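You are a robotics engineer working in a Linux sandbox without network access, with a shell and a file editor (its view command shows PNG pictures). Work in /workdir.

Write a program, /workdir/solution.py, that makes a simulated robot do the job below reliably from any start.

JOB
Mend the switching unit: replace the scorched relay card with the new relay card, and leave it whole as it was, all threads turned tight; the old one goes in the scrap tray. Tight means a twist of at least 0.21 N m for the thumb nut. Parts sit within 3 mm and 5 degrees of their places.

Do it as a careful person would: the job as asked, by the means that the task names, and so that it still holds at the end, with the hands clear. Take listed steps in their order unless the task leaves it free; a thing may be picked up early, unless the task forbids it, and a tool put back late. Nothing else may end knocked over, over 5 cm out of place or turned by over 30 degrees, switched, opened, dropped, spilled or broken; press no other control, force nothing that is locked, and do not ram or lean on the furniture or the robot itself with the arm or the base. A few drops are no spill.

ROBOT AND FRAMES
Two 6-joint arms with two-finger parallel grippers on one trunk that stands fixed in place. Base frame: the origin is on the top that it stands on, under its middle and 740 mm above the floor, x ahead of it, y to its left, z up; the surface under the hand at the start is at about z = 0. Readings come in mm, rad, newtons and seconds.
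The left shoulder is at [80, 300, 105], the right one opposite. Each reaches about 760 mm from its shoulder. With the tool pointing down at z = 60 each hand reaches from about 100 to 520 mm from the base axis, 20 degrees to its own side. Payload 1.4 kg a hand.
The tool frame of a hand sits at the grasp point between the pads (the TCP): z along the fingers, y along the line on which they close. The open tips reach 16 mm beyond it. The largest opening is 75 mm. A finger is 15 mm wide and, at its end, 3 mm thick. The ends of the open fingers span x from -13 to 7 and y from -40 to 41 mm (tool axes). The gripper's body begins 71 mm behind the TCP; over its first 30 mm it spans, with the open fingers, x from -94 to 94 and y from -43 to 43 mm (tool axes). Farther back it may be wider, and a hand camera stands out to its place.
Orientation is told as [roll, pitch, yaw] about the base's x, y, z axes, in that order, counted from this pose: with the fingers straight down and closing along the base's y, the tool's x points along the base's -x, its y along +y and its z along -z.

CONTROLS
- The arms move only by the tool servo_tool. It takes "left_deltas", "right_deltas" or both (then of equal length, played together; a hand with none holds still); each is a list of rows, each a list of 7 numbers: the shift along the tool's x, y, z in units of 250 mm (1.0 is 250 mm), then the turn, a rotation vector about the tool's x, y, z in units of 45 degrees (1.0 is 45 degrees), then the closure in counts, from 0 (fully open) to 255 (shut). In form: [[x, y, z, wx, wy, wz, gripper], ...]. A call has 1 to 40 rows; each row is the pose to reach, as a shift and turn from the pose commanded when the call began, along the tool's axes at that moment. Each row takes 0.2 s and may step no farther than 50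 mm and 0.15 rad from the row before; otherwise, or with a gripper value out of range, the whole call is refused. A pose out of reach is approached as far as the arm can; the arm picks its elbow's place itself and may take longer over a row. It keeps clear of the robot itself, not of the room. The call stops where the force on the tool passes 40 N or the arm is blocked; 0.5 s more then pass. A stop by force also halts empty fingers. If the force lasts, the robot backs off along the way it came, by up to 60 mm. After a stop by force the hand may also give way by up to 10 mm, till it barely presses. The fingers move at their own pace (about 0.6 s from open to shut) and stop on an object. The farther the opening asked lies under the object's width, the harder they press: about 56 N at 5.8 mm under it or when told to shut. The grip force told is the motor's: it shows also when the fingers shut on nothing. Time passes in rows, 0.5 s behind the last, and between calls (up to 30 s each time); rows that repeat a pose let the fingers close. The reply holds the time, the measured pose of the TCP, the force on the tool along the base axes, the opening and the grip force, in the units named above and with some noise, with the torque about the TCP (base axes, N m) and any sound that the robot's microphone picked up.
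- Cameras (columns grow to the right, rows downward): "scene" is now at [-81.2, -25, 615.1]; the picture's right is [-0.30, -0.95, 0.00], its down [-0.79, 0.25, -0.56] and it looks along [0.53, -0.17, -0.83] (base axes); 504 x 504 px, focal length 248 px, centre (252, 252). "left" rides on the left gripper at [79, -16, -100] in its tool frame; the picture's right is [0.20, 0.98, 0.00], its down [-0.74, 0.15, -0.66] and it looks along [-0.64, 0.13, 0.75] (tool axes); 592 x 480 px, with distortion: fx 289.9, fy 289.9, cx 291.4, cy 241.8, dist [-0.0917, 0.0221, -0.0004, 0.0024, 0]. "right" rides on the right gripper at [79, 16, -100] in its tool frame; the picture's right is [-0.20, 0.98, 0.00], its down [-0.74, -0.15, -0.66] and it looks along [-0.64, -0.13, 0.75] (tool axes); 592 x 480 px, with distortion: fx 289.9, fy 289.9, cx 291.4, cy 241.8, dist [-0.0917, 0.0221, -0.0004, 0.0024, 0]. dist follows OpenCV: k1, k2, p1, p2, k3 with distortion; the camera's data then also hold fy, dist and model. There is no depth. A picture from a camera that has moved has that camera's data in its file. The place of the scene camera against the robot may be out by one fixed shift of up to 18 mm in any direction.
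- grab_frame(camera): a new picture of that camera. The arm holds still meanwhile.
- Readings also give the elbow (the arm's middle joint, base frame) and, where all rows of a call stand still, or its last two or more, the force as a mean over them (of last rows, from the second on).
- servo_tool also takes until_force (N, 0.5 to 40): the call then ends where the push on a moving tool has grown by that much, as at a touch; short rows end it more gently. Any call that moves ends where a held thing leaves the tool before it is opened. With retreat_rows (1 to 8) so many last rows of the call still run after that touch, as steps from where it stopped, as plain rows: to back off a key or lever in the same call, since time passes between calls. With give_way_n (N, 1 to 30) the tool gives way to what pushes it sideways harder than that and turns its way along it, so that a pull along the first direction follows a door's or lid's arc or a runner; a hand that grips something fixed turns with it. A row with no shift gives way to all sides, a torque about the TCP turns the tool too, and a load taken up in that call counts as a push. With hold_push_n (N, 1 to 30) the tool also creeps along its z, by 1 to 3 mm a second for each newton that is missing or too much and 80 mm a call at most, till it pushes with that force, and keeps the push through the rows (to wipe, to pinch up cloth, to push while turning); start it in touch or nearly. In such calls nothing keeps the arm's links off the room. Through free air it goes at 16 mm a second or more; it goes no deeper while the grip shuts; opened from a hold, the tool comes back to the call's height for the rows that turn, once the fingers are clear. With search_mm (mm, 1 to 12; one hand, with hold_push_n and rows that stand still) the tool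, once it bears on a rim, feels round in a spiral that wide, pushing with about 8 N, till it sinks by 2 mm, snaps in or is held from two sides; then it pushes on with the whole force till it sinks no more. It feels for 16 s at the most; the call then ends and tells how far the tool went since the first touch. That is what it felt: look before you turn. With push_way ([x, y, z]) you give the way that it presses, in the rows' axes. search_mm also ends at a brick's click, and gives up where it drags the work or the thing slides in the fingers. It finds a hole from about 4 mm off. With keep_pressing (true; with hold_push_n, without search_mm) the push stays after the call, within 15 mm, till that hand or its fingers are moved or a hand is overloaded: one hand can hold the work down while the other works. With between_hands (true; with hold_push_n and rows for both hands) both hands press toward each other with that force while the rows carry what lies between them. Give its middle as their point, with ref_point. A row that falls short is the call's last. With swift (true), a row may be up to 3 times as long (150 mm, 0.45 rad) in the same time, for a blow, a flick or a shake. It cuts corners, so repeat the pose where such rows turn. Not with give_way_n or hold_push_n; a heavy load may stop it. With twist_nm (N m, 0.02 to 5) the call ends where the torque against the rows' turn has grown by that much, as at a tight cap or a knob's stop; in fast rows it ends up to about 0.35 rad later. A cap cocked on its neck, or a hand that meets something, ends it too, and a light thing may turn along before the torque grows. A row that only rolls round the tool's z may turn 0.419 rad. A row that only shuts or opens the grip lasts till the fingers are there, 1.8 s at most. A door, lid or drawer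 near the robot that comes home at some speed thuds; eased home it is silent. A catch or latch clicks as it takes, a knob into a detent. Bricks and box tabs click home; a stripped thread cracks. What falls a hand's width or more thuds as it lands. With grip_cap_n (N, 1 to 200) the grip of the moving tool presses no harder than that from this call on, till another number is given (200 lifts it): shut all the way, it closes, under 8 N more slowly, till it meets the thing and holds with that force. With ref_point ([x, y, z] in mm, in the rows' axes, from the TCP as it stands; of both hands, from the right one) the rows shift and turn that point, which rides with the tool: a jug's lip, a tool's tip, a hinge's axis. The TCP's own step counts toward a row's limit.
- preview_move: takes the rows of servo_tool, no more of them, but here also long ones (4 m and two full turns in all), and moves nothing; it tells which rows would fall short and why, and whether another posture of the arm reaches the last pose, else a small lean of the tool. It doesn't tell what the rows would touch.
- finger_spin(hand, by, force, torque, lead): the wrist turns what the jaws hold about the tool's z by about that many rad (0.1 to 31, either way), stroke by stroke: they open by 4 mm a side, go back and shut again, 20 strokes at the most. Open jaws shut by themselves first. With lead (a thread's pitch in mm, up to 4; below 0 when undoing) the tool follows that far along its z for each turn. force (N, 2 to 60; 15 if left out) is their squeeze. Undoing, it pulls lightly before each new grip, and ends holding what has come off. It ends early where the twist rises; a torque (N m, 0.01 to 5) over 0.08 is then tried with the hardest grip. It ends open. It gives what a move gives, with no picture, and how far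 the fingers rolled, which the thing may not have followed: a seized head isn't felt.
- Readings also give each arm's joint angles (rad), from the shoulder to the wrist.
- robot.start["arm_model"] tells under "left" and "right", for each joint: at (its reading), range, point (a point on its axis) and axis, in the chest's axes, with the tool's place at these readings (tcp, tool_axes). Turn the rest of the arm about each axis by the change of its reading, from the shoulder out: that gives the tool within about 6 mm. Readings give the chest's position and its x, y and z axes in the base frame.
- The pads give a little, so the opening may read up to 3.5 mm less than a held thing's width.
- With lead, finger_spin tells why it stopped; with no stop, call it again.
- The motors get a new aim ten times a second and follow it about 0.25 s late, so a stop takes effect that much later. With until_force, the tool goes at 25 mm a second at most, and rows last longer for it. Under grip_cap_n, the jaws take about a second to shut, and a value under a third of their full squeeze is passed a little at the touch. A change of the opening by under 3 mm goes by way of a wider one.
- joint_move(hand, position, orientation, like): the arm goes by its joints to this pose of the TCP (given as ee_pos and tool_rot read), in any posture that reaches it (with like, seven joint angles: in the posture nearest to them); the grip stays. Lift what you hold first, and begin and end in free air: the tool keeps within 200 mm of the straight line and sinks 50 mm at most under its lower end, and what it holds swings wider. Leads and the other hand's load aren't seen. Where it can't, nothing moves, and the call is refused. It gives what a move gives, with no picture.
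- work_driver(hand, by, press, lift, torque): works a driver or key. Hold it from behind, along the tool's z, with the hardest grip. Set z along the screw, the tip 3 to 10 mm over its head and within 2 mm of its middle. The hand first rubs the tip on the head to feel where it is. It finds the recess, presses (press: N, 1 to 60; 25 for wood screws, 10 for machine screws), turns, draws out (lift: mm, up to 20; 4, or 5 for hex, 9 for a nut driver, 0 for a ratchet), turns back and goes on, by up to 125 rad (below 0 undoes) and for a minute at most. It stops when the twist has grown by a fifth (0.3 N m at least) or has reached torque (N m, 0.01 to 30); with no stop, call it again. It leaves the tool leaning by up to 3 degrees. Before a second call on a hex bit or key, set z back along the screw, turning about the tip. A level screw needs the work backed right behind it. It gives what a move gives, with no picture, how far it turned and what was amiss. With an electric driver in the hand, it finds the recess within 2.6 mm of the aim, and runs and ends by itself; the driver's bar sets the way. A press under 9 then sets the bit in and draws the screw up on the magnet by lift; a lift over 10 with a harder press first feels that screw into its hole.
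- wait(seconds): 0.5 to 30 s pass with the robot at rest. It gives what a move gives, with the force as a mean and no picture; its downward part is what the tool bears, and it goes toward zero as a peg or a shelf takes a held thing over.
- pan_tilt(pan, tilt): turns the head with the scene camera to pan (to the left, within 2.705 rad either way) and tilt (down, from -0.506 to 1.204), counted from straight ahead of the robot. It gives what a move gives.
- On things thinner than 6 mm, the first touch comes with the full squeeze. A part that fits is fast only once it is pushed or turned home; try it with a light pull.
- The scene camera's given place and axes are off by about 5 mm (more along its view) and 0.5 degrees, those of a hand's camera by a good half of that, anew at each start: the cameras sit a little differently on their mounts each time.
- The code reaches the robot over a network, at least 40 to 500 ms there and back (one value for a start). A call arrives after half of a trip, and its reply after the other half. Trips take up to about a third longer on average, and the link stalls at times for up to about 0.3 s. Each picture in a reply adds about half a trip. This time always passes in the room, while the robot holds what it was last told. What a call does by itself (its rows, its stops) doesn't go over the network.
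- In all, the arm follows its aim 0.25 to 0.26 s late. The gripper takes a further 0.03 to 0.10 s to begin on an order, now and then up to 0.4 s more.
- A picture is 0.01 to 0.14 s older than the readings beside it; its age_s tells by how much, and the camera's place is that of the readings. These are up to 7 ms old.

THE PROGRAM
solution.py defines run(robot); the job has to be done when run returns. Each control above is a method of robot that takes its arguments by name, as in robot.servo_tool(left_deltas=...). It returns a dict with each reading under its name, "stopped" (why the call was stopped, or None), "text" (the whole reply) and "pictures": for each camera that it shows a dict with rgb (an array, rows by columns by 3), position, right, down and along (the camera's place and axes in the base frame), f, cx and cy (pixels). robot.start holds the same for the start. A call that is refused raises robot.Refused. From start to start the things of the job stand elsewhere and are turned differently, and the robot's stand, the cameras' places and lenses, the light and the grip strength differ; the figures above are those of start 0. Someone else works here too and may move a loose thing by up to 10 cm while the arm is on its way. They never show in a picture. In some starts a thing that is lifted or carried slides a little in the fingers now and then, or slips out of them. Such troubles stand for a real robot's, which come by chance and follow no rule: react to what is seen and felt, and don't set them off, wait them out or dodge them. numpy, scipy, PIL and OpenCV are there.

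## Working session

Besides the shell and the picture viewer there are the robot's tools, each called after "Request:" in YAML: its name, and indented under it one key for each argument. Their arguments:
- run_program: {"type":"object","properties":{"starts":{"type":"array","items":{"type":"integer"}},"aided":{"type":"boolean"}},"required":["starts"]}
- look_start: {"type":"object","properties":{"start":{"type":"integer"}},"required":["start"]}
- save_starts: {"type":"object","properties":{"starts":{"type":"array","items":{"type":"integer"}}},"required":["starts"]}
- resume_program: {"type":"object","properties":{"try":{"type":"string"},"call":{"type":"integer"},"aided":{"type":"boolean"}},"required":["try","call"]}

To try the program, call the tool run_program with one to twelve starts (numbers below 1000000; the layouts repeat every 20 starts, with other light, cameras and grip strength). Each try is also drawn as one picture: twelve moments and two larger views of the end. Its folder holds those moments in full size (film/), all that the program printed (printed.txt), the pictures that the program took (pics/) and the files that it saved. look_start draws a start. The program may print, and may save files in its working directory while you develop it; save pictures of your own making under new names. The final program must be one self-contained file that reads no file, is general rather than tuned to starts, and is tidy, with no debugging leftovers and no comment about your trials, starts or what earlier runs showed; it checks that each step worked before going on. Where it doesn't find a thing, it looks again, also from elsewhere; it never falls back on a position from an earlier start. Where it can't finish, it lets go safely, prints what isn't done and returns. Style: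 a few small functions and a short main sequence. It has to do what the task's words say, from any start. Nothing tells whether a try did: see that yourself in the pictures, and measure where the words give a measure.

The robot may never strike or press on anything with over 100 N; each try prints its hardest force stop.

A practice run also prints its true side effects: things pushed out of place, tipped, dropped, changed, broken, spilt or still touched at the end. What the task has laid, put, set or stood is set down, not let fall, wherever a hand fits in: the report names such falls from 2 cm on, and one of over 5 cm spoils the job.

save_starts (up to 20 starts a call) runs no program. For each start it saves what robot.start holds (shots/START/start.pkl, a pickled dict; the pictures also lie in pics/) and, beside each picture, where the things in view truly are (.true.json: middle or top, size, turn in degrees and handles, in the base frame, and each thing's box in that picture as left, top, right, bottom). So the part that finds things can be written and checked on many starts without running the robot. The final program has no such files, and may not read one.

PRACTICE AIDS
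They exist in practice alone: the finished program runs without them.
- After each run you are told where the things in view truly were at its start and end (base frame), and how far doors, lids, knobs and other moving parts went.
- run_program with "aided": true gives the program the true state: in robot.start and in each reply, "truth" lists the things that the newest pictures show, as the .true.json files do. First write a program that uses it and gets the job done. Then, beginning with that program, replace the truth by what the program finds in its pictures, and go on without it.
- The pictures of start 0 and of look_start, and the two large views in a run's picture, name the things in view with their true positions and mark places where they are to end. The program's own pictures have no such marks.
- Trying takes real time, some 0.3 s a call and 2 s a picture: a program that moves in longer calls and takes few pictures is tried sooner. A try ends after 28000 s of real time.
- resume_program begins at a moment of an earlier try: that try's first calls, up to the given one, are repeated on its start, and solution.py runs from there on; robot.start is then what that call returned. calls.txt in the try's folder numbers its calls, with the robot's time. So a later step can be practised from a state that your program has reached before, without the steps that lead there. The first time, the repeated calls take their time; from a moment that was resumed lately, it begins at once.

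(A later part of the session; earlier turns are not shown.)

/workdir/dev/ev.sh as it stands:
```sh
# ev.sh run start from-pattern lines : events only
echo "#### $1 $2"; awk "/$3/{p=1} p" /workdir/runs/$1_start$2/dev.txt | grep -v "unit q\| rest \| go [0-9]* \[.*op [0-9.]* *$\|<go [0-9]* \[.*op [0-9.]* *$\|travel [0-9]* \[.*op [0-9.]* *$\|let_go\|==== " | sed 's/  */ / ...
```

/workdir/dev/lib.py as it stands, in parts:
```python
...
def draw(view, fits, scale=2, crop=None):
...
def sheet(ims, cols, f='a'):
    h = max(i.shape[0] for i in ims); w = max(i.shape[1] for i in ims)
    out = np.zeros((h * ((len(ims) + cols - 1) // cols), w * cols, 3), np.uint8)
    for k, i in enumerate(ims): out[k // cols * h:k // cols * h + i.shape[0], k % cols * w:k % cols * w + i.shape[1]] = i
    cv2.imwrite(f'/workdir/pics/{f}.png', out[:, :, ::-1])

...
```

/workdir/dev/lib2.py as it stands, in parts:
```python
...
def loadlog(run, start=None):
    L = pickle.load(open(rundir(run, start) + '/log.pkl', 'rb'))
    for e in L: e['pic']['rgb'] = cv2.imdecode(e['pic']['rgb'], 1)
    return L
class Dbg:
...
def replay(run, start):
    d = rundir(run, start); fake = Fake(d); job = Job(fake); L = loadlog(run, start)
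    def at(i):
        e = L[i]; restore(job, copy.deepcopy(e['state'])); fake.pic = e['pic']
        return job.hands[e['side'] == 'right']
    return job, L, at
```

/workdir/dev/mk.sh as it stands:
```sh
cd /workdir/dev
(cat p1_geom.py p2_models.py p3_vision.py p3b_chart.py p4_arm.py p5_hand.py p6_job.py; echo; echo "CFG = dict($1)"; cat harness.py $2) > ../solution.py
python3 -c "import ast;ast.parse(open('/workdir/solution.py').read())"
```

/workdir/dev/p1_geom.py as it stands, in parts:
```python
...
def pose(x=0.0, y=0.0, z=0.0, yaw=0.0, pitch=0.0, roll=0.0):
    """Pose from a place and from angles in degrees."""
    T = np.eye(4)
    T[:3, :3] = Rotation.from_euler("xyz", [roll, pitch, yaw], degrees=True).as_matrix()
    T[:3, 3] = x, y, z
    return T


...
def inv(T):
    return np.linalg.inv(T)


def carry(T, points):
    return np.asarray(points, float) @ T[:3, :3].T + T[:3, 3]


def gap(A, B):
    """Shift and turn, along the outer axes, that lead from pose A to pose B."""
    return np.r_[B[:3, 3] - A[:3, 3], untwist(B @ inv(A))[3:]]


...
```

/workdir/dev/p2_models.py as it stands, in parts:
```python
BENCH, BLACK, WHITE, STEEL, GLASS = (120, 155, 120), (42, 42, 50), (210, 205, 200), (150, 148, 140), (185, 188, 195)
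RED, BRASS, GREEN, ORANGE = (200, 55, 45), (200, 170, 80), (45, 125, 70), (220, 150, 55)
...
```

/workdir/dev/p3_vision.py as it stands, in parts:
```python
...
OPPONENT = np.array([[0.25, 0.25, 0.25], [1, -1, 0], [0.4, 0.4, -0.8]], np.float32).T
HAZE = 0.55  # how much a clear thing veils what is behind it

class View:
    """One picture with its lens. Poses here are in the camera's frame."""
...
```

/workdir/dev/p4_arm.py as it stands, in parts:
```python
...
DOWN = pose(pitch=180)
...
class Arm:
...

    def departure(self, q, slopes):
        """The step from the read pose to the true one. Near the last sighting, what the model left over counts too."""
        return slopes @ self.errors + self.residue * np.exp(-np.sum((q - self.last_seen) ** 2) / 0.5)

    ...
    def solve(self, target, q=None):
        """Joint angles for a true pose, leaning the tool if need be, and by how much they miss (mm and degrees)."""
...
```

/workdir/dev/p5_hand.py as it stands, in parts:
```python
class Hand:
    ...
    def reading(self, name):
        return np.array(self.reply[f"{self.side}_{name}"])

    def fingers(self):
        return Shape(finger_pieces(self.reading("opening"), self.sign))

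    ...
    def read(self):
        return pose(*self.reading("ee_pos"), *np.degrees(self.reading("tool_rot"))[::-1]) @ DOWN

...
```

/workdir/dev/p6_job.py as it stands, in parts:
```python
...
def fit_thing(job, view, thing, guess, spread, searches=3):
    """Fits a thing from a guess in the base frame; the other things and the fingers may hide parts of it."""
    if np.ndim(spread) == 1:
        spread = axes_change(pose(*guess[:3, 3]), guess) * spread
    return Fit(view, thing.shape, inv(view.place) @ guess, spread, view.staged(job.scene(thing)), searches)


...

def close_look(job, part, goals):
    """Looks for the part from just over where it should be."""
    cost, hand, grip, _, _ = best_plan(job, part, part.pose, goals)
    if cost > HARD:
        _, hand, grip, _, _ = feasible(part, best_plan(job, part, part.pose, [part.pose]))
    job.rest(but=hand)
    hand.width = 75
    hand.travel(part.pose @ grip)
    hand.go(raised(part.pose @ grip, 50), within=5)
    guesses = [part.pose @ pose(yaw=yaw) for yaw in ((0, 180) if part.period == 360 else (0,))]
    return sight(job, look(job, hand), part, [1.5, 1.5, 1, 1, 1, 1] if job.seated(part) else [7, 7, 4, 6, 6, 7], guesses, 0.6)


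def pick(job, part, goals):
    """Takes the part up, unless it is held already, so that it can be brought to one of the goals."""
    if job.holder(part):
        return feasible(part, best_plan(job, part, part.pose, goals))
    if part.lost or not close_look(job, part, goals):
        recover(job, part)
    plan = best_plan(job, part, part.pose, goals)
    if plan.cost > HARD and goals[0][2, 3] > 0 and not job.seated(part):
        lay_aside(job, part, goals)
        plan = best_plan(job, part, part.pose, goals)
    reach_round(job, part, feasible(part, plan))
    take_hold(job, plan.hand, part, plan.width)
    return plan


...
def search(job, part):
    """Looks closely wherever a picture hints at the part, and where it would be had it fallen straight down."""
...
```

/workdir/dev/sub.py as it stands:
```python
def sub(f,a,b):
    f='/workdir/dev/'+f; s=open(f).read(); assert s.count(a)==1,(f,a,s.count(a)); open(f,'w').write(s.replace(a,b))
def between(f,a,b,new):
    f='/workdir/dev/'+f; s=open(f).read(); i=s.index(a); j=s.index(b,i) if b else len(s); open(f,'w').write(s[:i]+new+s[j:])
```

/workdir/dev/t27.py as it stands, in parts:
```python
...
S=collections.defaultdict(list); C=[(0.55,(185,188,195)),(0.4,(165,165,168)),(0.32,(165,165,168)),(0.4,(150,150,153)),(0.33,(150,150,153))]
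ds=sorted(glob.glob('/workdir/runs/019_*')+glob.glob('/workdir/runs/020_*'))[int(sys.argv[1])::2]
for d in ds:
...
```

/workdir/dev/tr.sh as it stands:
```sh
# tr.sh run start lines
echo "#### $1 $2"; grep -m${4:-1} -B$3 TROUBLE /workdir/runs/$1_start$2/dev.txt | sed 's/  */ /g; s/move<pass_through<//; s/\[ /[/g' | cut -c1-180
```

```bash
cd /workdir/dev; sh ev.sh 020 100 DROP 30 | grep -v "scene survey"; sh ev.sh 020 101 DROP 24| grep -v "scene survey"; sh ev.sh 020 116 DROP 20 | grep -v "scene survey"
```

```text
#### 020 100
!!!! DROP left link plug 5
!!!! TROUBLE the left link plug slipped out of the fingers
!!!! SEARCH left link plug
311 t572 R rest 24 [220.4 -467.8 167 0.2 -1 -45.9] op 0.0 
315 PIC 60 right look<look_at
 identify False trace [-26.4 34.8 37 ] [([-156, 202, 12.]), 142.0, 90), ([-91, -51, 13.]), -60.0, 0)]
318 PIC 61 right look<look_at
 identify False trace [-26.4 -34.8 37.1] [([-156, 202, 12.]), 142.0, 90), ([-91, -51, 13.]), -60.0, 0)]
319 t601 R rest 31 [219.3 -465.1 168.4 0.2 -1.5 -46.2] op 74.7 
322 PIC 62 left look<look_at
 identify True trace [-156.8 199.8 0 ] [([-156, 202, 12.]), 142.0, 90), ([-91, -51, 13.]), -60.0, 0)]
 left link plug q0.67 n102 [-147.3 212.1 11.7 -40.2 89.6 -168.1] d [0 0 0 0 0 -0.] err [0.7 -0.2 -0.3] true yaw 232.0 tilt 90
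323 t617 L rest 24 [290.6 273.1 168.8 0.5 -0.4 -6.1] op 74.5 
 plan left link plug 155.7 right [-11.2 0 23.8 0 54 180 ] [171.8 93.1 2.8 -0.3 17.7 142.3]
 plan left link plug 10.9 left [-11.2 0 7.5 180 -54 180 ] [159.5 78 11.8 -40.3 89.6 -62.9]
325 t653 L travel 22 [128.2 120 120.1 -4.9 -32.1 -111.7] op 56.0 stopped in row 22 (left hand): the arm was blocked (forearm on something outside); the commanded pose is 
326 t655 L pass_through<travel<reach_round 7 [185.5 155.7 137.3 -8.9 -21 -78.8] op 56.0 
!!!! TROUBLE the left hand was held up on its way
327 t658 L rest 14 [289.2 275.1 171.9 -0.2 -0.2 -6.4] op 56.0 
!!!! SEARCH left link plug
331 PIC 65 left look<look_at
 identify True trace [-156.5 199.6 0 ] [([-156, 202, 12.]), 142.0, 90), ([-91, -51, 13.]), -60.0, 0)]
 left link plug q0.64 n98 [-147.5 211.4 11.8 -24.6 89.3 -152.5] d [0 0 0 0 0 -0.] err [0.4 -0.9 0 ] true yaw 232.0 tilt 90
332 t675 L rest 24 [287.8 276.1 167.9 0.1 -0.3 -6.4] op 74.8 
 plan left link plug 156.0 right [-11.2 0 23.8 0 54 180 ] [171.7 93.2 2.8 -0.3 17.4 142.3]
 plan left link plug 34.0 left [-11.2 0 7.5 180 -54 180 ] [180 86.5 11.7 -24.6 89.3 -137.3]
#### 020 101
!!!! DROP right link plug 4
!!!! TROUBLE the right link plug slipped out of the fingers
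!!!! SEARCH right link plug
224 t390 R rest 18 [286.5 -346 168.8 0 -0.2 -11.2] op 0.0 
228 PIC 36 right look<look_at
 identify False trace [-29.6 -37.6 37.3] [([-174, 30, 13.]), -90.0, 0), ([-152, -39, 16.]), -176.0, 90)]
231 PIC 37 right look<look_at
 identify True trace [-151.1 -38 0 ] [([-174, 30, 13.]), -90.0, 0), ([-152, -39, 16.]), -176.0, 90)]
 right link plug q0.52 n49 [-150.4 -50.5 12 -80.2 89 16.6] d [0 0 0 0 0 0.] err [0 1.5 -3.9] true yaw -86.0 tilt 90
232 t416 R rest 31 [286.3 -346.9 171 -0.2 -0.6 -11.5] op 75.3 
 plan right link plug 22.6 left [-11.2 0 23.8 0 54 180 ] [94.7 108.8 3 -1 17.8 -173.9]
238 PIC 39 left look<reach_round<turn_over<recover
 right link plug q0.28 n41 [-149.5 -52.3 13.3 -43.6 88.4 53 ] d [1 -1.8 1.3 1 0 -0.1] err [1 -0.3 -2.4] true yaw -86.0 tilt 90
!!!! TROUBLE the right link plug is no longer where it was
239 t431 L rest 22 [272.8 385.8 166.3 -0.2 0.3 21.9] op 56.2 
!!!! SEARCH right link plug
243 PIC 41 right look<look_at
 identify False trace [-150.6 -38.3 0 ] [([-174, 30, 13.]), -90.0, 0), ([-152, -39, 16.]), -176.0, 90)]
246 PIC 42 right look<look_at
 identify False trace [-29.6 -37.6 37.3] [([-174, 30, 13.]), -90.0, 0), ([-152, -39, 16.]), -176.0, 90)]
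247 t457 R rest 13 [284 -345.4 165.9 0 0 -12 ] op 75.3 
#### 020 116
!!!! DROP left thumb nut 5
!!!! TROUBLE the left thumb nut slipped out of the fingers
!!!! SEARCH left thumb nut
414 t764 L rest 21 [275.3 377.4 170.6 0.4 -1.9 20.2] op 0.2 
418 PIC 91 left look<look_at<charts<search
421 PIC 92 left look<look_at<charts<search
424 PIC 93 left look<look_at<charts<search
425 t792 L rest 25 [277.5 379.7 173.1 0.3 -2.6 19.6] op 74.8 
428 PIC 94 right look<look_at<charts<search
429 t806 R rest 24 [282 -363.4 170 -0.2 -1.9 -15.5] op 74.7 
432 PIC 95 left look<look_at<charts<search
435 PIC 96 left look<look_at<charts<search
436 t825 L rest 18 [276.2 378.2 169.5 0 -1.9 19.7] op 74.8 
439 PIC 97 right look<look_at<charts<search
!!!! TROUBLE the left thumb nut is nowhere to be seen
440 t836 R rest 18 [283.3 -364.2 168.4 -0.1 -2.2 -15 ] op 74.7 
!!!! SEARCH left thumb nut
444 PIC 99 left look<look_at<charts<search
```

```bash
cd /workdir/dev; python3 - <<'E'
from sub import *
sub('p3_vision.py','HAZE = 0.55','HAZE = 0.35')
sub('p2_models.py','(185, 188, 195)','(156, 156, 159)')
sub('p4_arm.py','''    def departure(''','''    def elbow(self, q):
        point = self.point[2]
        for origin, axis, angle in zip(self.point[1::-1], self.axis[1::-1], (q - self.at)[1::-1]):
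            point = origin + Rotation.from_rotvec(angle * axis).apply(point - origin)
        return carry(self.chest, point)

    def departure(''')
E
cat > t28.py <<'E'
from lib2 import *
for run,s,P in ((19,100,(11.2,104.5,99.1,-109.7,-24.2,0.2)),(20,100,(128.2,120,120.1,-111.7,-32.1,-4.9))):
    job,L,at=replay(run,s); at(50); h=job.hands[0]; print(h.arm.elbow(h.arm.solve(pose(*P)@DOWN)[0]), job.sides, h.arm.elbow(h.q), h.reading('elbow'))
for d in sorted(glob.glob('/workdir/runs/020_*')):
    s=int(d.split('start')[1]); job,L,at=replay(20,s); E=np.array([[e['state']['hands'][k]['reply'][n+'_elbow'][1] for k,n in enumerate(('left','right'))] for e in L]); print(s,job.sides,E[:,0].max(),E[:,1].min(),end=' | ')
ims=[]
for s,i,c in ((101,37,(170,120)),(101,39,(190,90)),(100,62,(190,120)),(100,76,(190,90))):
    e=loadlog(20,s)[i]; ims.append(draw(View(e['pic']),[Dbg(d) for d in e['fits'][-1:]],2.2,(c[0],c[1],c[0]+200,c[1]+180)))
e=loadlog(20,116); ims+= [cv2.resize(e[i]['pic']['rgb'],ims[0].shape[1::-1]) for i in (90,91,93,96)]
sheet(ims,4)
E
python3 t28.py
```

```text
[ 98.53 395.77 338.62] (-636, 444) [122.85 146.29 325.07] [121.8 143.  323.7]
[  4.47 402.52 331.01] (-636, 444) [124.44 141.51 321.65] [124.  141.8 320.1]
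100 (-636, 444) 381.3 -348.2 | 101 (-516, 558) 327.8 -315.5 | 104 (-633, 453) 313.7 -327.0 | 111 (-639, 450) 337.0 -335.1 | 112 (-585, 507) 304.6 -361.9 | 113 (-531, 558) 316.1 -316.5 | 114 (-480, 597) 369.3 -320.3 | 115 (-474, 609) 318.9 -347.8 | 116 (-534, 549) 315.3 -382.5 | 117 (-591, 507) 306.5 -353.1 | 118 (-555, 504) 353.1 -359.1 | 119 (-600, 480) 313.6 -316.6 | 
```

View /workdir/pics/a.png

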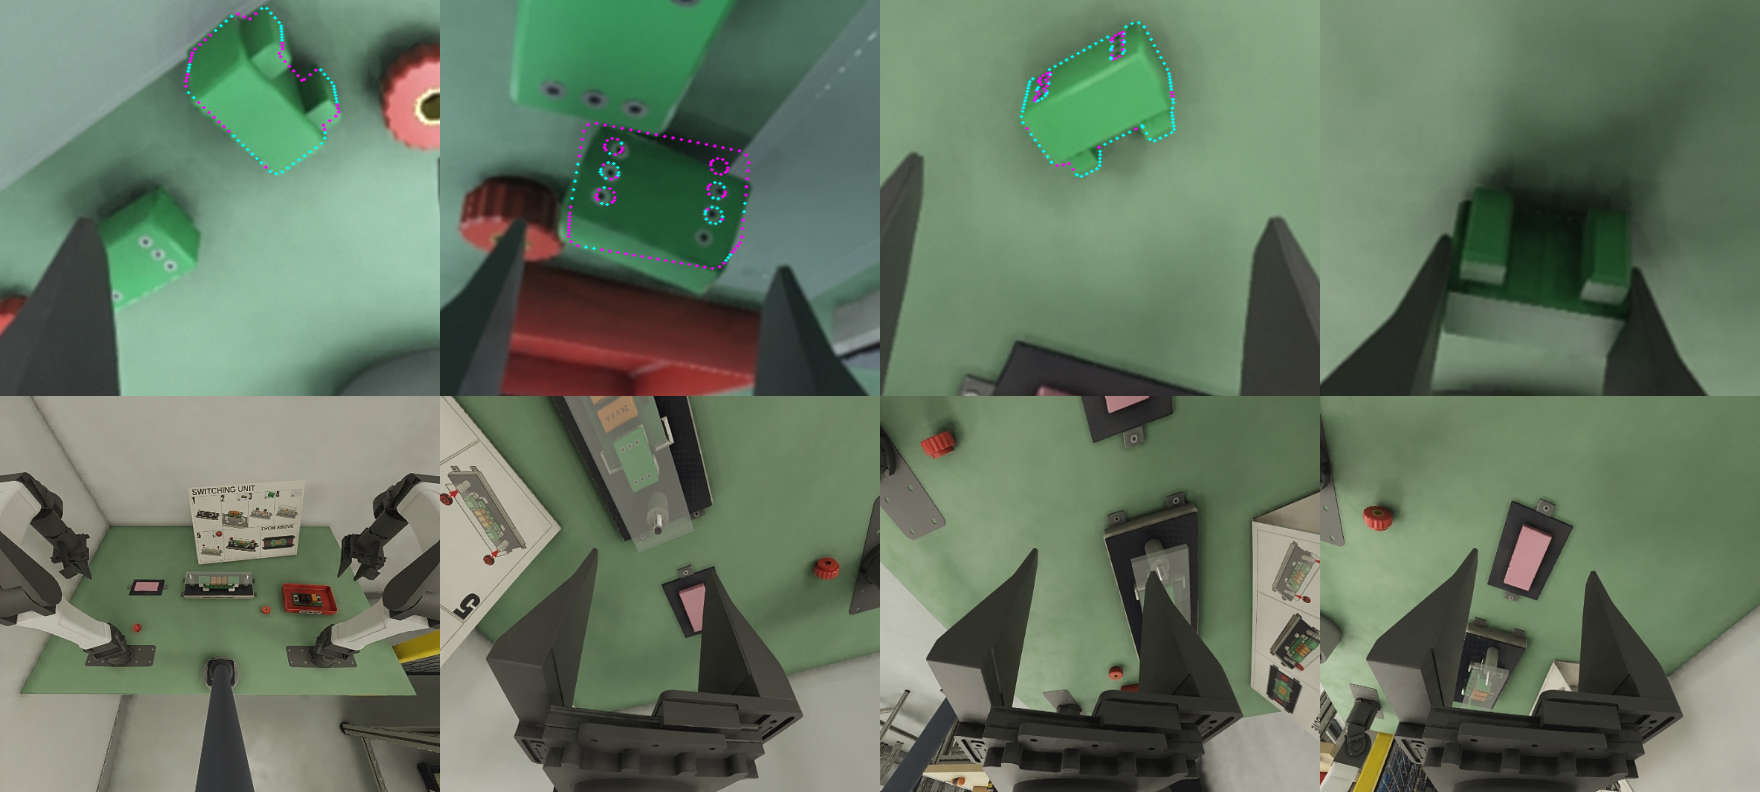

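```bash
cd /workdir/dev; sh tr.sh 020 118 5; sh ev.sh 020 118 TROUBLE 9 | tail -5; grep -A12 "plan left thumb" /workdir/runs/019_start111/dev.txt | grep -c xx;  python3 - <<'E'
import re,glob,numpy as np
for f in sorted(glob.glob('/workdir/runs/01[79]_*/dev.txt')+glob.glob('/workdir/runs/020_*/dev.txt')):
    L=open(f).read().splitlines()
    for a,b in zip(L,L[1:]):
        if 'PIC' in a and re.search('hover|line_up',a):
            m=re.search(r' err \[(.*?)\]',b); d=re.search(r' d \[(.*?)\]',b)
            if m and (np.abs(np.array(m.group(1).split(),float)).max()>6 or np.abs(np.array(d.group(1).split(),float)).max()>4): print(f[14:26],a[:34],re.sub(' +',' ',b))
E
cat > t27.py <<'E'
import lib2,re
from lib2 import *
import collections
S=collections.defaultdict(list); C=[(45,125,70),(55,145,78),(65,160,88),(75,175,98)]
ds=sorted(glob.glob('/workdir/runs/020_*'))[int(sys.argv[1])::2]
for d in ds:
    run,s=int(d.split('/')[-1][:3]),int(d.split('start')[1]); job,L,at=replay(run,s); tag=None
    for l in open(d+'/dev.txt'):
        if ' PIC ' in l: i=int(l.split()[2]); tag=l.split()[4]
        if tag and 'link plug q' in l and any(k in tag for k in('take_hold','close_look','line_up','reach_round')):
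            e=L[i]; h=at(i); v=View(e['pic']); v.place=h.pose@h.mount; v.foreground=[(h.fingers(),inv(h.mount))]; tag=None; p=job.plugs['right' in l[:12]]; F=[]
            for c in C:
                p.shape.colours[:3]=c; P=p.pose; f=fit_thing(job,v,p,P,[2,2,2,1.5,1.5,2]); F.append(f.pose)
                S['tipped' if p.tipped else 'unit' if P[2,3]>30 else 'bench',c].append([f.quality,*gap(F[0],f.pose)])
for k in sorted(S): a=np.array(S[k]); print(k,len(a),np.sort(a[:,0])[:5],np.median(a[:,0]).round(2),a[:,1:4].mean(0),a[:,1:4].std(0))
E
(python3 t27.py 0 > o0 2>&1 & python3 t27.py 1 >o1 2>&1; wait); cat o0 o1
```

```text
#### 020 118
172 PIC 23 left look<hover<set_down<lay_aside
 guard q0.00 n45 [-110.1 4.8 42.3 -1.6 0. -1.1] d [0.6 0.2 -0.3 -1.1 0.1 -1.1] err [1.9 -3.1 42.3] true yaw -1.0 tilt 0
 guard q0.63 n88 [-109. 8.9 51.7 -3.6 -0.5 -0.8] d [1.7 4.3 9.1 -3.2 -0.4 -0.8] err [3. 1.1 51.7] true yaw -1.0 tilt 0
 unit q0.96 n260 innov [1.2 1.5 -0.2 -0. -0.1 0. ]
173 t353 L go 5 [181.6 22.2 56.5 0.2 -0.7 -90.3] F [-0.1, 0.4, -0.4] Mz 0.02 op 0.1 stopped in row 1 (left hand): the held thing left the tool; the commanded pose is now the measur
!!!! TROUBLE the guard slipped out of the fingers
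178 PIC 25 right look<look_at
 identify True trace [-110.1 8.6 0 ] [([-112, 8, 4.]), -91.0, 0)]
 guard q1.00 n188 [-112 7.4 0.2 0.6 0.5 -0.7] d [0 0 0 0 0 -0.] err [0.1 -0.6 0.2] true yaw -1.0 tilt 0
179 t373 R rest 17 [275.3 -383.5 170.1 -0.3 -0.5 -21.3] op 74.4 
180 PIC 26 scene survey<lay_aside<persist
0
017_start31/ 178 PIC 23 left look<hover<lay_asi  guard q0.83 n203 [ 69.9 379.5 34.4 3.9 0.8 59.8] d [ 0.1 -0.3 -5.1 1.8 3.4 -0.3] err [-4.8 0.4 0.4] true yaw 60.0 tilt 4
017_start31/ 245 PIC 42 right look<hover<scrap  scorched relay card q0.92 n325 [ 72.5 -299.1 38.5 4.3 -0.1 -161.3] d [ 0.3 -1.3 -5.7 -4.1 -1.4 0.2] err [ 0.3 0.7 -0.9] true yaw 199.0 tilt 4
017_start34/ 92 PIC 13 left look<hover<lay_asid  left thumb nut q0.91 n82 [-192.4 52.6 37.6 0.4 1.4 -0.3] d [-0.2 -0.1 -1.1 0. 1. 0. ] err [-2.2 -7.4 1.7] true yaw 66.0 tilt 1
019_start101 246 PIC 42 left look<hover<scrap  scorched relay card q0.71 n205 [-137.2 -217.5 39.6 0.8 0.2 -8.1] d [ 0.1 0.1 -0.6 0.6 -0.3 -0.1] err [ 1.9 -1.6 6.2] true yaw -8.0 tilt 2
019_start101 248 PIC 43 left look<hover<scrap  scorched relay card q0.75 n219 [-138.2 -221.7 49.2 -0.4 -0.1 -8. ] d [-0. -0. -0.1 -0. -0. 0. ] err [-0.2 -2.7 6.8] true yaw -8.0 tilt 1
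020_start116 301 PIC 55 right look<line_up<put_  new relay card q0.81 n244 [ 0.6 -0.4 47.4 0.2 -0.3 -0.3] d [ 0. -0.7 -5. -0.1 -0.2 -0.1] err [ 0.5 0.6 -1. ] true yaw 0.0 tilt 0
020_start118 172 PIC 23 left look<hover<set_dow  guard q0.00 n45 [-110.1 4.8 42.3 -1.6 0. -1.1] d [ 0.6 0.2 -0.3 -1.1 0.1 -1.1] err [ 1.9 -3.1 42.3] true yaw -1.0 tilt 0
020_start118 285 PIC 56 left look<line_up<put_i  new relay card q0.81 n256 [ 0.2 -0.6 47.2 -2. -0.3 -0.3] d [ 0.2 -0.2 -5.8 -1.8 -0.3 -0.2] err [ 2.2 -1.3 1.8] true yaw -1.0 tilt 1
('bench', (45, 125, 70)) 34 [0.   0.76 0.77 0.78 0.79] 0.85 [0. 0. 0.] [0. 0. 0.]
('bench', (55, 145, 78)) 34 [0.   0.79 0.83 0.84 0.84] 0.92 [0.01 0.01 0.03] [0.09 0.03 0.1 ]
('bench', (65, 160, 88)) 34 [0.   0.76 0.77 0.82 0.85] 0.94 [0.02 0.02 0.01] [0.14 0.04 0.16]
('bench', (75, 175, 98)) 34 [0.   0.67 0.7  0.75 0.77] 0.94 [ 0.04  0.04 -0.02] [0.18 0.06 0.23]
('tipped', (45, 125, 70)) 10 [0.38 0.4  0.43 0.62 0.66] 0.67 [0. 0. 0.] [0. 0. 0.]
('tipped', (55, 145, 78)) 10 [0.28 0.31 0.39 0.64 0.68] 0.68 [-0.01  0.04  0.  ] [0.03 0.05 0.06]
('tipped', (65, 160, 88)) 10 [0.2  0.21 0.22 0.62 0.67] 0.67 [-0.05  0.08  0.01] [0.04 0.09 0.09]
('tipped', (75, 175, 98)) 10 [0.19 0.2  0.21 0.56 0.66] 0.67 [-0.11  0.09 -0.09] [0.08 0.13 0.13]
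('unit', (45, 125, 70)) 55 [0.82 0.82 0.83 0.84 0.84] 0.91 [0. 0. 0.] [0. 0. 0.]
('unit', (55, 145, 78)) 55 [0.79 0.81 0.81 0.83 0.83] 0.9 [ 0.    0.   -0.12] [0.05 0.02 0.11]
('unit', (65, 160, 88)) 55 [0.72 0.77 0.77 0.79 0.79] 0.9 [ 0.   -0.   -0.11] [0.06 0.02 0.11]
('unit', (75, 175, 98)) 55 [0.58 0.62 0.73 0.73 0.75] 0.87 [ 0.   -0.01 -0.1 ] [0.07 0.03 0.11]
('bench', (45, 125, 70)) 42 [0.   0.   0.47 0.47 0.65] 0.82 [0. 0. 0.] [0. 0. 0.]
('bench', (55, 145, 78)) 42 [0.   0.   0.47 0.61 0.7 ] 0.89 [-0.12  0.03  0.07] [0.81 0.12 0.14]
('bench', (65, 160, 88)) 42 [0.   0.   0.42 0.58 0.67] 0.93 [-0.11  0.05  0.11] [0.82 0.14 0.23]
('bench', (75, 175, 98)) 42 [0.   0.   0.41 0.55 0.62] 0.94 [-0.1   0.07  0.12] [0.83 0.15 0.3 ]
('tipped', (45, 125, 70)) 6 [0.06 0.11 0.16 0.27 0.87] 0.22 [0. 0. 0.] [0. 0. 0.]
('tipped', (55, 145, 78)) 6 [0.03 0.09 0.11 0.27 0.8 ] 0.19 [ 0.11 -0.02 -0.05] [0.61 0.48 0.15]
('tipped', (65, 160, 88)) 6 [0.   0.09 0.09 0.27 0.71] 0.18 [-0.13  0.62  0.02] [0.8  1.71 0.3 ]
('tipped', (75, 175, 98)) 6 [0.05 0.09 0.11 0.26 0.63] 0.19 [-0.08  0.64  0.04] [0.79 1.66 0.25]
('unit', (45, 125, 70)) 66 [0.76 0.76 0.79 0.8  0.82] 0.88 [0. 0. 0.] [0. 0. 0.]
('unit', (55, 145, 78)) 66 [0.65 0.73 0.74 0.75 0.76] 0.89 [ 0.01  0.   -0.08] [0.06 0.03 0.17]
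('unit', (65, 160, 88)) 66 [0.52 0.62 0.64 0.64 0.72] 0.87 [ 0.02 -0.   -0.07] [0.07 0.04 0.18]
('unit', (75, 175, 98)) 66 [0.55 0.58 0.58 0.6  0.63] 0.85 [ 0.01 -0.01 -0.06] [0.07 0.05 0.19]
```

```bash
cd /workdir/dev && wc -l p*.py && cat mk.sh && cat p1_geom.py p2_models.py
```

```text
  145 p1_geom.py
   87 p2_models.py
  155 p3_vision.py
   83 p3b_chart.py
   94 p4_arm.py
  118 p5_hand.py
  700 p6_job.py
 1382 total
cd /workdir/dev
(cat p1_geom.py p2_models.py p3_vision.py p3b_chart.py p4_arm.py p5_hand.py p6_job.py; echo; echo "CFG = dict($1)"; cat harness.py $2) > ../solution.py
python3 -c "import ast;ast.parse(open('/workdir/solution.py').read())"
"""Mends the switching unit: opens it, swaps the scorched relay card for the new one and closes it again.

The arms' readings are too coarse for this work, so each hand is guided by its own camera: shape models of
the unit and of its parts are fitted to the edges in the picture. Lengths are in mm, poses are 4 x 4 matrices.
"""
from collections import namedtuple

import cv2
import numpy as np
from scipy import ndimage
from scipy.spatial import ConvexHull
from scipy.spatial.transform import Rotation


# ---------------------------------------------------------------- poses

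def pose(x=0.0, y=0.0, z=0.0, yaw=0.0, pitch=0.0, roll=0.0):
    """Pose from a place and from angles in degrees."""
    T = np.eye(4)
    T[:3, :3] = Rotation.from_euler("xyz", [roll, pitch, yaw], degrees=True).as_matrix()
    T[:3, 3] = x, y, z
    return T


def twist(step):
    """Pose from a shift and a rotation vector in degrees."""
    T = np.eye(4)
    T[:3, :3] = cv2.Rodrigues(np.radians(step[3:6]))[0]
    T[:3, 3] = step[:3]
    return T


def untwist(T):
    return np.r_[T[:3, 3], Rotation.from_matrix(T[:3, :3]).as_rotvec(degrees=True)]


def inv(T):
    return np.linalg.inv(T)


def carry(T, points):
    return np.asarray(points, float) @ T[:3, :3].T + T[:3, 3]


def gap(A, B):
    """Shift and turn, along the outer axes, that lead from pose A to pose B."""
    return np.r_[B[:3, 3] - A[:3, 3], untwist(B @ inv(A))[3:]]


def moved(T, step):
    """The pose shifted and turned about its own origin, along the outer axes."""
    out = twist(np.r_[step, np.zeros(6 - len(step))])
    out[:3, :3] = out[:3, :3] @ T[:3, :3]
    out[:3, 3] += T[:3, 3]
    return out


def raised(T, height):
    return moved(T, [0, 0, height])


def yaw_of(T):
    return np.degrees(np.arctan2(-T[0, 1], T[1, 1]))


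def tilt_of(T):
    return np.degrees(np.arccos(np.clip(T[2, 2], -1, 1)))


def wrapped(angle, period=360):
    return (angle + period / 2) % period - period / 2


def axes_change(frame, T):
    """Turns a small step along the axes of frame into the same step along those of T."""
    return np.array([untwist(inv(T) @ frame @ twist(step) @ inv(frame) @ T) for step in 0.01 * np.eye(6)]).T / 0.01


def norm(vector):
    return np.linalg.norm(vector, axis=-1)


def first(entry):
    return entry[0]


# ---------------------------------------------------------------- shapes

def box(xs, ys, zs):
    return np.array([(x, y, z) for x in xs for y in ys for z in zs], float)


def bevelled(xs, ys, zs, bevel):
    spans = np.array([xs, ys, zs], float)
    return np.vstack([box(*spans + np.outer(1 - full, [bevel, -bevel])) for full in np.eye(3)])


def disc(x, y, radius, zs, sides=24):
    angles = np.arange(sides) * 2 * np.pi / sides
    return np.array([(x + radius * np.cos(a), y + radius * np.sin(a), z) for a in angles for z in zs])


class Shape:
    """Convex pieces, each given as (corners, colour, weight of its outline), with points along their edges."""

    def __init__(self, pieces, spacing=2.0, clear=False):
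        self.clear = clear
        self.colours = np.array([colour for _, colour, _ in pieces], float)
        self.corners = np.vstack([corners for corners, _, _ in pieces])
        planes, marks = [], []
        for index, (corners, _, weight) in enumerate(pieces):
            hull = ConvexHull(corners)
            planes.append(np.unique(hull.equations.round(6), axis=0))
            for i, j in [(i, j) for i, near in enumerate(hull.neighbors) for j in near if i < j and weight]:
                first, second = hull.equations[[i, j], :3]
                if first @ second < 0.9999:
                    a, b = corners[np.intersect1d(hull.simplices[i], hull.simplices[j])]
                    count = max(1, round(norm(b - a) / spacing))
                    marks += [np.r_[a + (b - a) * (k + 0.5) / count, (b - a) / norm(b - a), first, second, index, weight]
                              for k in range(count)]
        self.planes = np.vstack(planes).astype(np.float32)
        self.starts = np.cumsum([0] + [len(p) for p in planes[:-1]])
        self.marks = np.array(marks).reshape(-1, 14)

    def outline(self, eye):
        """Points, directions, piece numbers and weights along the pieces' outlines as seen from eye."""
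        m = self.marks
        sight = m[:, :3] - eye
        m = m[(np.sum(sight * m[:, 6:9], 1) < 0) != (np.sum(sight * m[:, 9:12], 1) < 0)]
        return m[:, :3], m[:, 3:6], m[:, 12].astype(int), m[:, 13]

    def cast(self, eye, rays):
        """Depth and number of the first piece that each ray meets."""
        slope = rays.astype(np.float32) @ self.planes[:, :3].T + np.float32(1e-9)
        depth = -(self.planes[:, :3] @ eye + self.planes[:, 3]).astype(np.float32) / slope
        enter = np.maximum.reduceat(np.where(slope < 0, depth, 0), self.starts, axis=1)
        leave = np.minimum.reduceat(np.where(slope > 0, depth, np.inf), self.starts, axis=1)
        enter[enter >= leave] = np.inf
        return enter.min(1), enter.argmin(1)

    def clearance(self, points):
        """About how far the nearest of the points stays from the shape."""
        return np.maximum.reduceat(points @ self.planes[:, :3].T + self.planes[:, 3], self.starts, axis=1).min()


BENCH, BLACK, WHITE, STEEL, GLASS = (120, 155, 120), (42, 42, 50), (210, 205, 200), (150, 148, 140), (156, 156, 159)
RED, BRASS, GREEN, ORANGE = (200, 55, 45), (200, 170, 80), (45, 125, 70), (220, 150, 55)
SOOT, SHADE, FINGER = (45, 35, 30), (30, 35, 35), (62, 62, 60)
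RED_TINT, GREEN_TINT = (1.45, 0.52), (-0.55, 0.08)  # departures from the bench's hue
STUD_Y, STUD_TOP, TRAY_FLOOR, NUT_GRIP = 98, 85, 4, 4.2
TIP = 14.8  # the fingertips' reach beyond the TCP


def placed(pieces, T):
    return [(carry(T, corners), colour, weight) for corners, colour, weight in pieces]


def unit_pieces():
    """The bare unit, long side along y: base, plate, pillars, studs, sockets and corner brackets."""
    pieces = [(box((-53.3, 53.3), (-123.3, 123.3), (0, 20.3)), STEEL, 0),
              (box((-52.3, 52.3), (-122.3, 122.3), (20.3, 23.8)), BLACK, 1)]
    for end in (-1, 1):
        pieces += [(disc(0, end * STUD_Y, 10, (23.8, 64)), STEEL, 0.7),
                   (disc(0, end * STUD_Y, 4, (64, STUD_TOP), 12), STEEL, 0.5),
                   (box((-12.3, 12.3), (end * 57.2, end * 71), (23.8, 43.1)), WHITE, 1)]
        for side in (-1, 1):
            pieces += [(box((side * 32.5, side * 28.1), (end * 36.2, end * 55.4), (23.8, 34.5)), WHITE, 1),
                       (box((side * 32.5, side * 14.1), (end * 51, end * 55.4), (23.8, 34.5)), WHITE, 1)]
    return pieces


def card_pieces(scorched=False):
    """A relay card: the board with its notch, three relays with their chips, and two sockets."""
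    pieces = [(box(xs, ys, zs), colour, 1) for zs, colour in (((0, 5.9), SHADE), ((5.9, 7.3), GREEN))
              for xs, ys in (((-27.2, 20.2), (-50.1, 50.1)), ((20.2, 27.2), (-50.1, -30.2)), ((20.2, 27.2), (-18, 50.1)))]
    for y in (-19.1, 0, 19.1):
        pieces += [(bevelled((-12, 16.1), (y - 7.45, y + 7.45), (7.3, 23.2), 0.85), SOOT if scorched and y >= 0 else ORANGE, 1),
                   (box((-22.9, -18), (y - 2.4, y + 3.2), (7.3, 8.2)), BLACK, 0 if scorched else 1)]
    for y in (-47, 33.2):
        pieces += [(box(xs, y + np.array(ys), (7.3, 13.4)), WHITE, 1) for xs, ys in
                   (((-12, 12), (0, 1.75)), ((-12, 12), (12.05, 13.8)), ((-12, -10.25), (0, 13.8)), ((10.25, 12), (0, 13.8)))]
    return pieces + [(disc(0, 8, 25, (7.3, 7.4)), SOOT, 0)] * scorched


def plug_pieces():
    body = [(bevelled((-11.75, 11.75), (-19.1, 19.1), (6.5, 26), 1.5), GREEN, 1)]
    tongues = [(box((-9, 9), (y - 3.5, y + 3.5), (0, 6.5)), GREEN, 0.5) for y in (-12, 12)]
    return body + tongues + [(disc(x, y, 2.05, (26, 26.1), 10), STEEL, 1) for x in (-6, 0, 6) for y in (-12, 12)]


def guard_pieces():
    return [(box((-28, 28), (-116, 116), (0, 8)), GLASS, 1)]


def nut_pieces():
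    return [(disc(0, 0, 14.3, (4.3, 14), 36), RED, 1), (disc(0, 0, 10.8, (0, 4.3)), RED, 0.3),
            *[(disc(0, 0, 6, zs), BRASS, 1) for zs in ((-0.1, 0), (14, 14.1))],
            *[(disc(0, 0, 4.2, zs), SOOT, 0.5) for zs in ((-0.2, -0.1), (14.1, 14.2))]]


def tray_pieces():
    rim = [(58, 78), (53, 83), (-53, 83), (-58, 78), (-58, -78), (-53, -83), (53, -83), (58, -78)]
    posts = [box((x - 2, x + 2), (y - 2, y + 2), (0, 30)) for x, y in rim]
    walls = [(np.vstack([posts[k - 1], posts[k]]), RED, 1) for k in range(len(rim))]
    return walls + [(np.vstack(posts).clip(max=(99, 99, TRAY_FLOOR)), RED, 0)]


def leaflet_pieces(height):
    """The leaflet, which leans back, and the room under it, up to this height."""
    return [(np.vstack([box((0.58 * z, 0.58 * height + 4), (-211, 211), (z,)) for z in (0, height)]), WHITE, 1)]


def finger_pieces(opening, sign):
    """The two fingers and the gripper's body in the tool's frame; the hands are mirror images."""
    pieces = []
    for side, root, thickness, slope in ((sign, -49.3, 23.1, 0.898), (-sign, -54.4, 25.4, 0.848)):
        levels = [(TIP, 6.03, 0.1, 2.89), (-10.7, 5.56, 0.66, 7.75), (root, 6.1, 3.6, thickness),
                  (-58, 6.1, 3.9, thickness), (-72, 6.1, 3.9, thickness)]
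        rings = [box((front, -5.69 - slope * (TIP - z)), side * (opening / 2 + np.array([inner, outer])), (z,))
                 for z, front, inner, outer in levels]
        pieces += [(np.vstack(rings[k:k + 2]), FINGER, weight) for k, weight in enumerate((3, 1, 0.5, 0))]
    return pieces + [(box((-90, 8), (-62, 62), (-110, -64)), FINGER, 0)]


def gripper_points(opening, sign):
    """Points all over the fingers, the gripper's body and the camera, in the tool's frame."""
    rings = np.array([corners.reshape(2, 4, 3) for corners, _, _ in finger_pieces(opening, sign)[:-1]])
    fingers = np.linspace(rings[:, 0], rings[:, 1], 4).reshape(-1, 3)
    body = box(np.linspace(-94, 10, 5), np.linspace(-62, 62, 5), (-68,))
    return np.vstack([fingers, body, box((45, 75, 105), sign * np.array([-15, 16, 45]), (-80,))])
```

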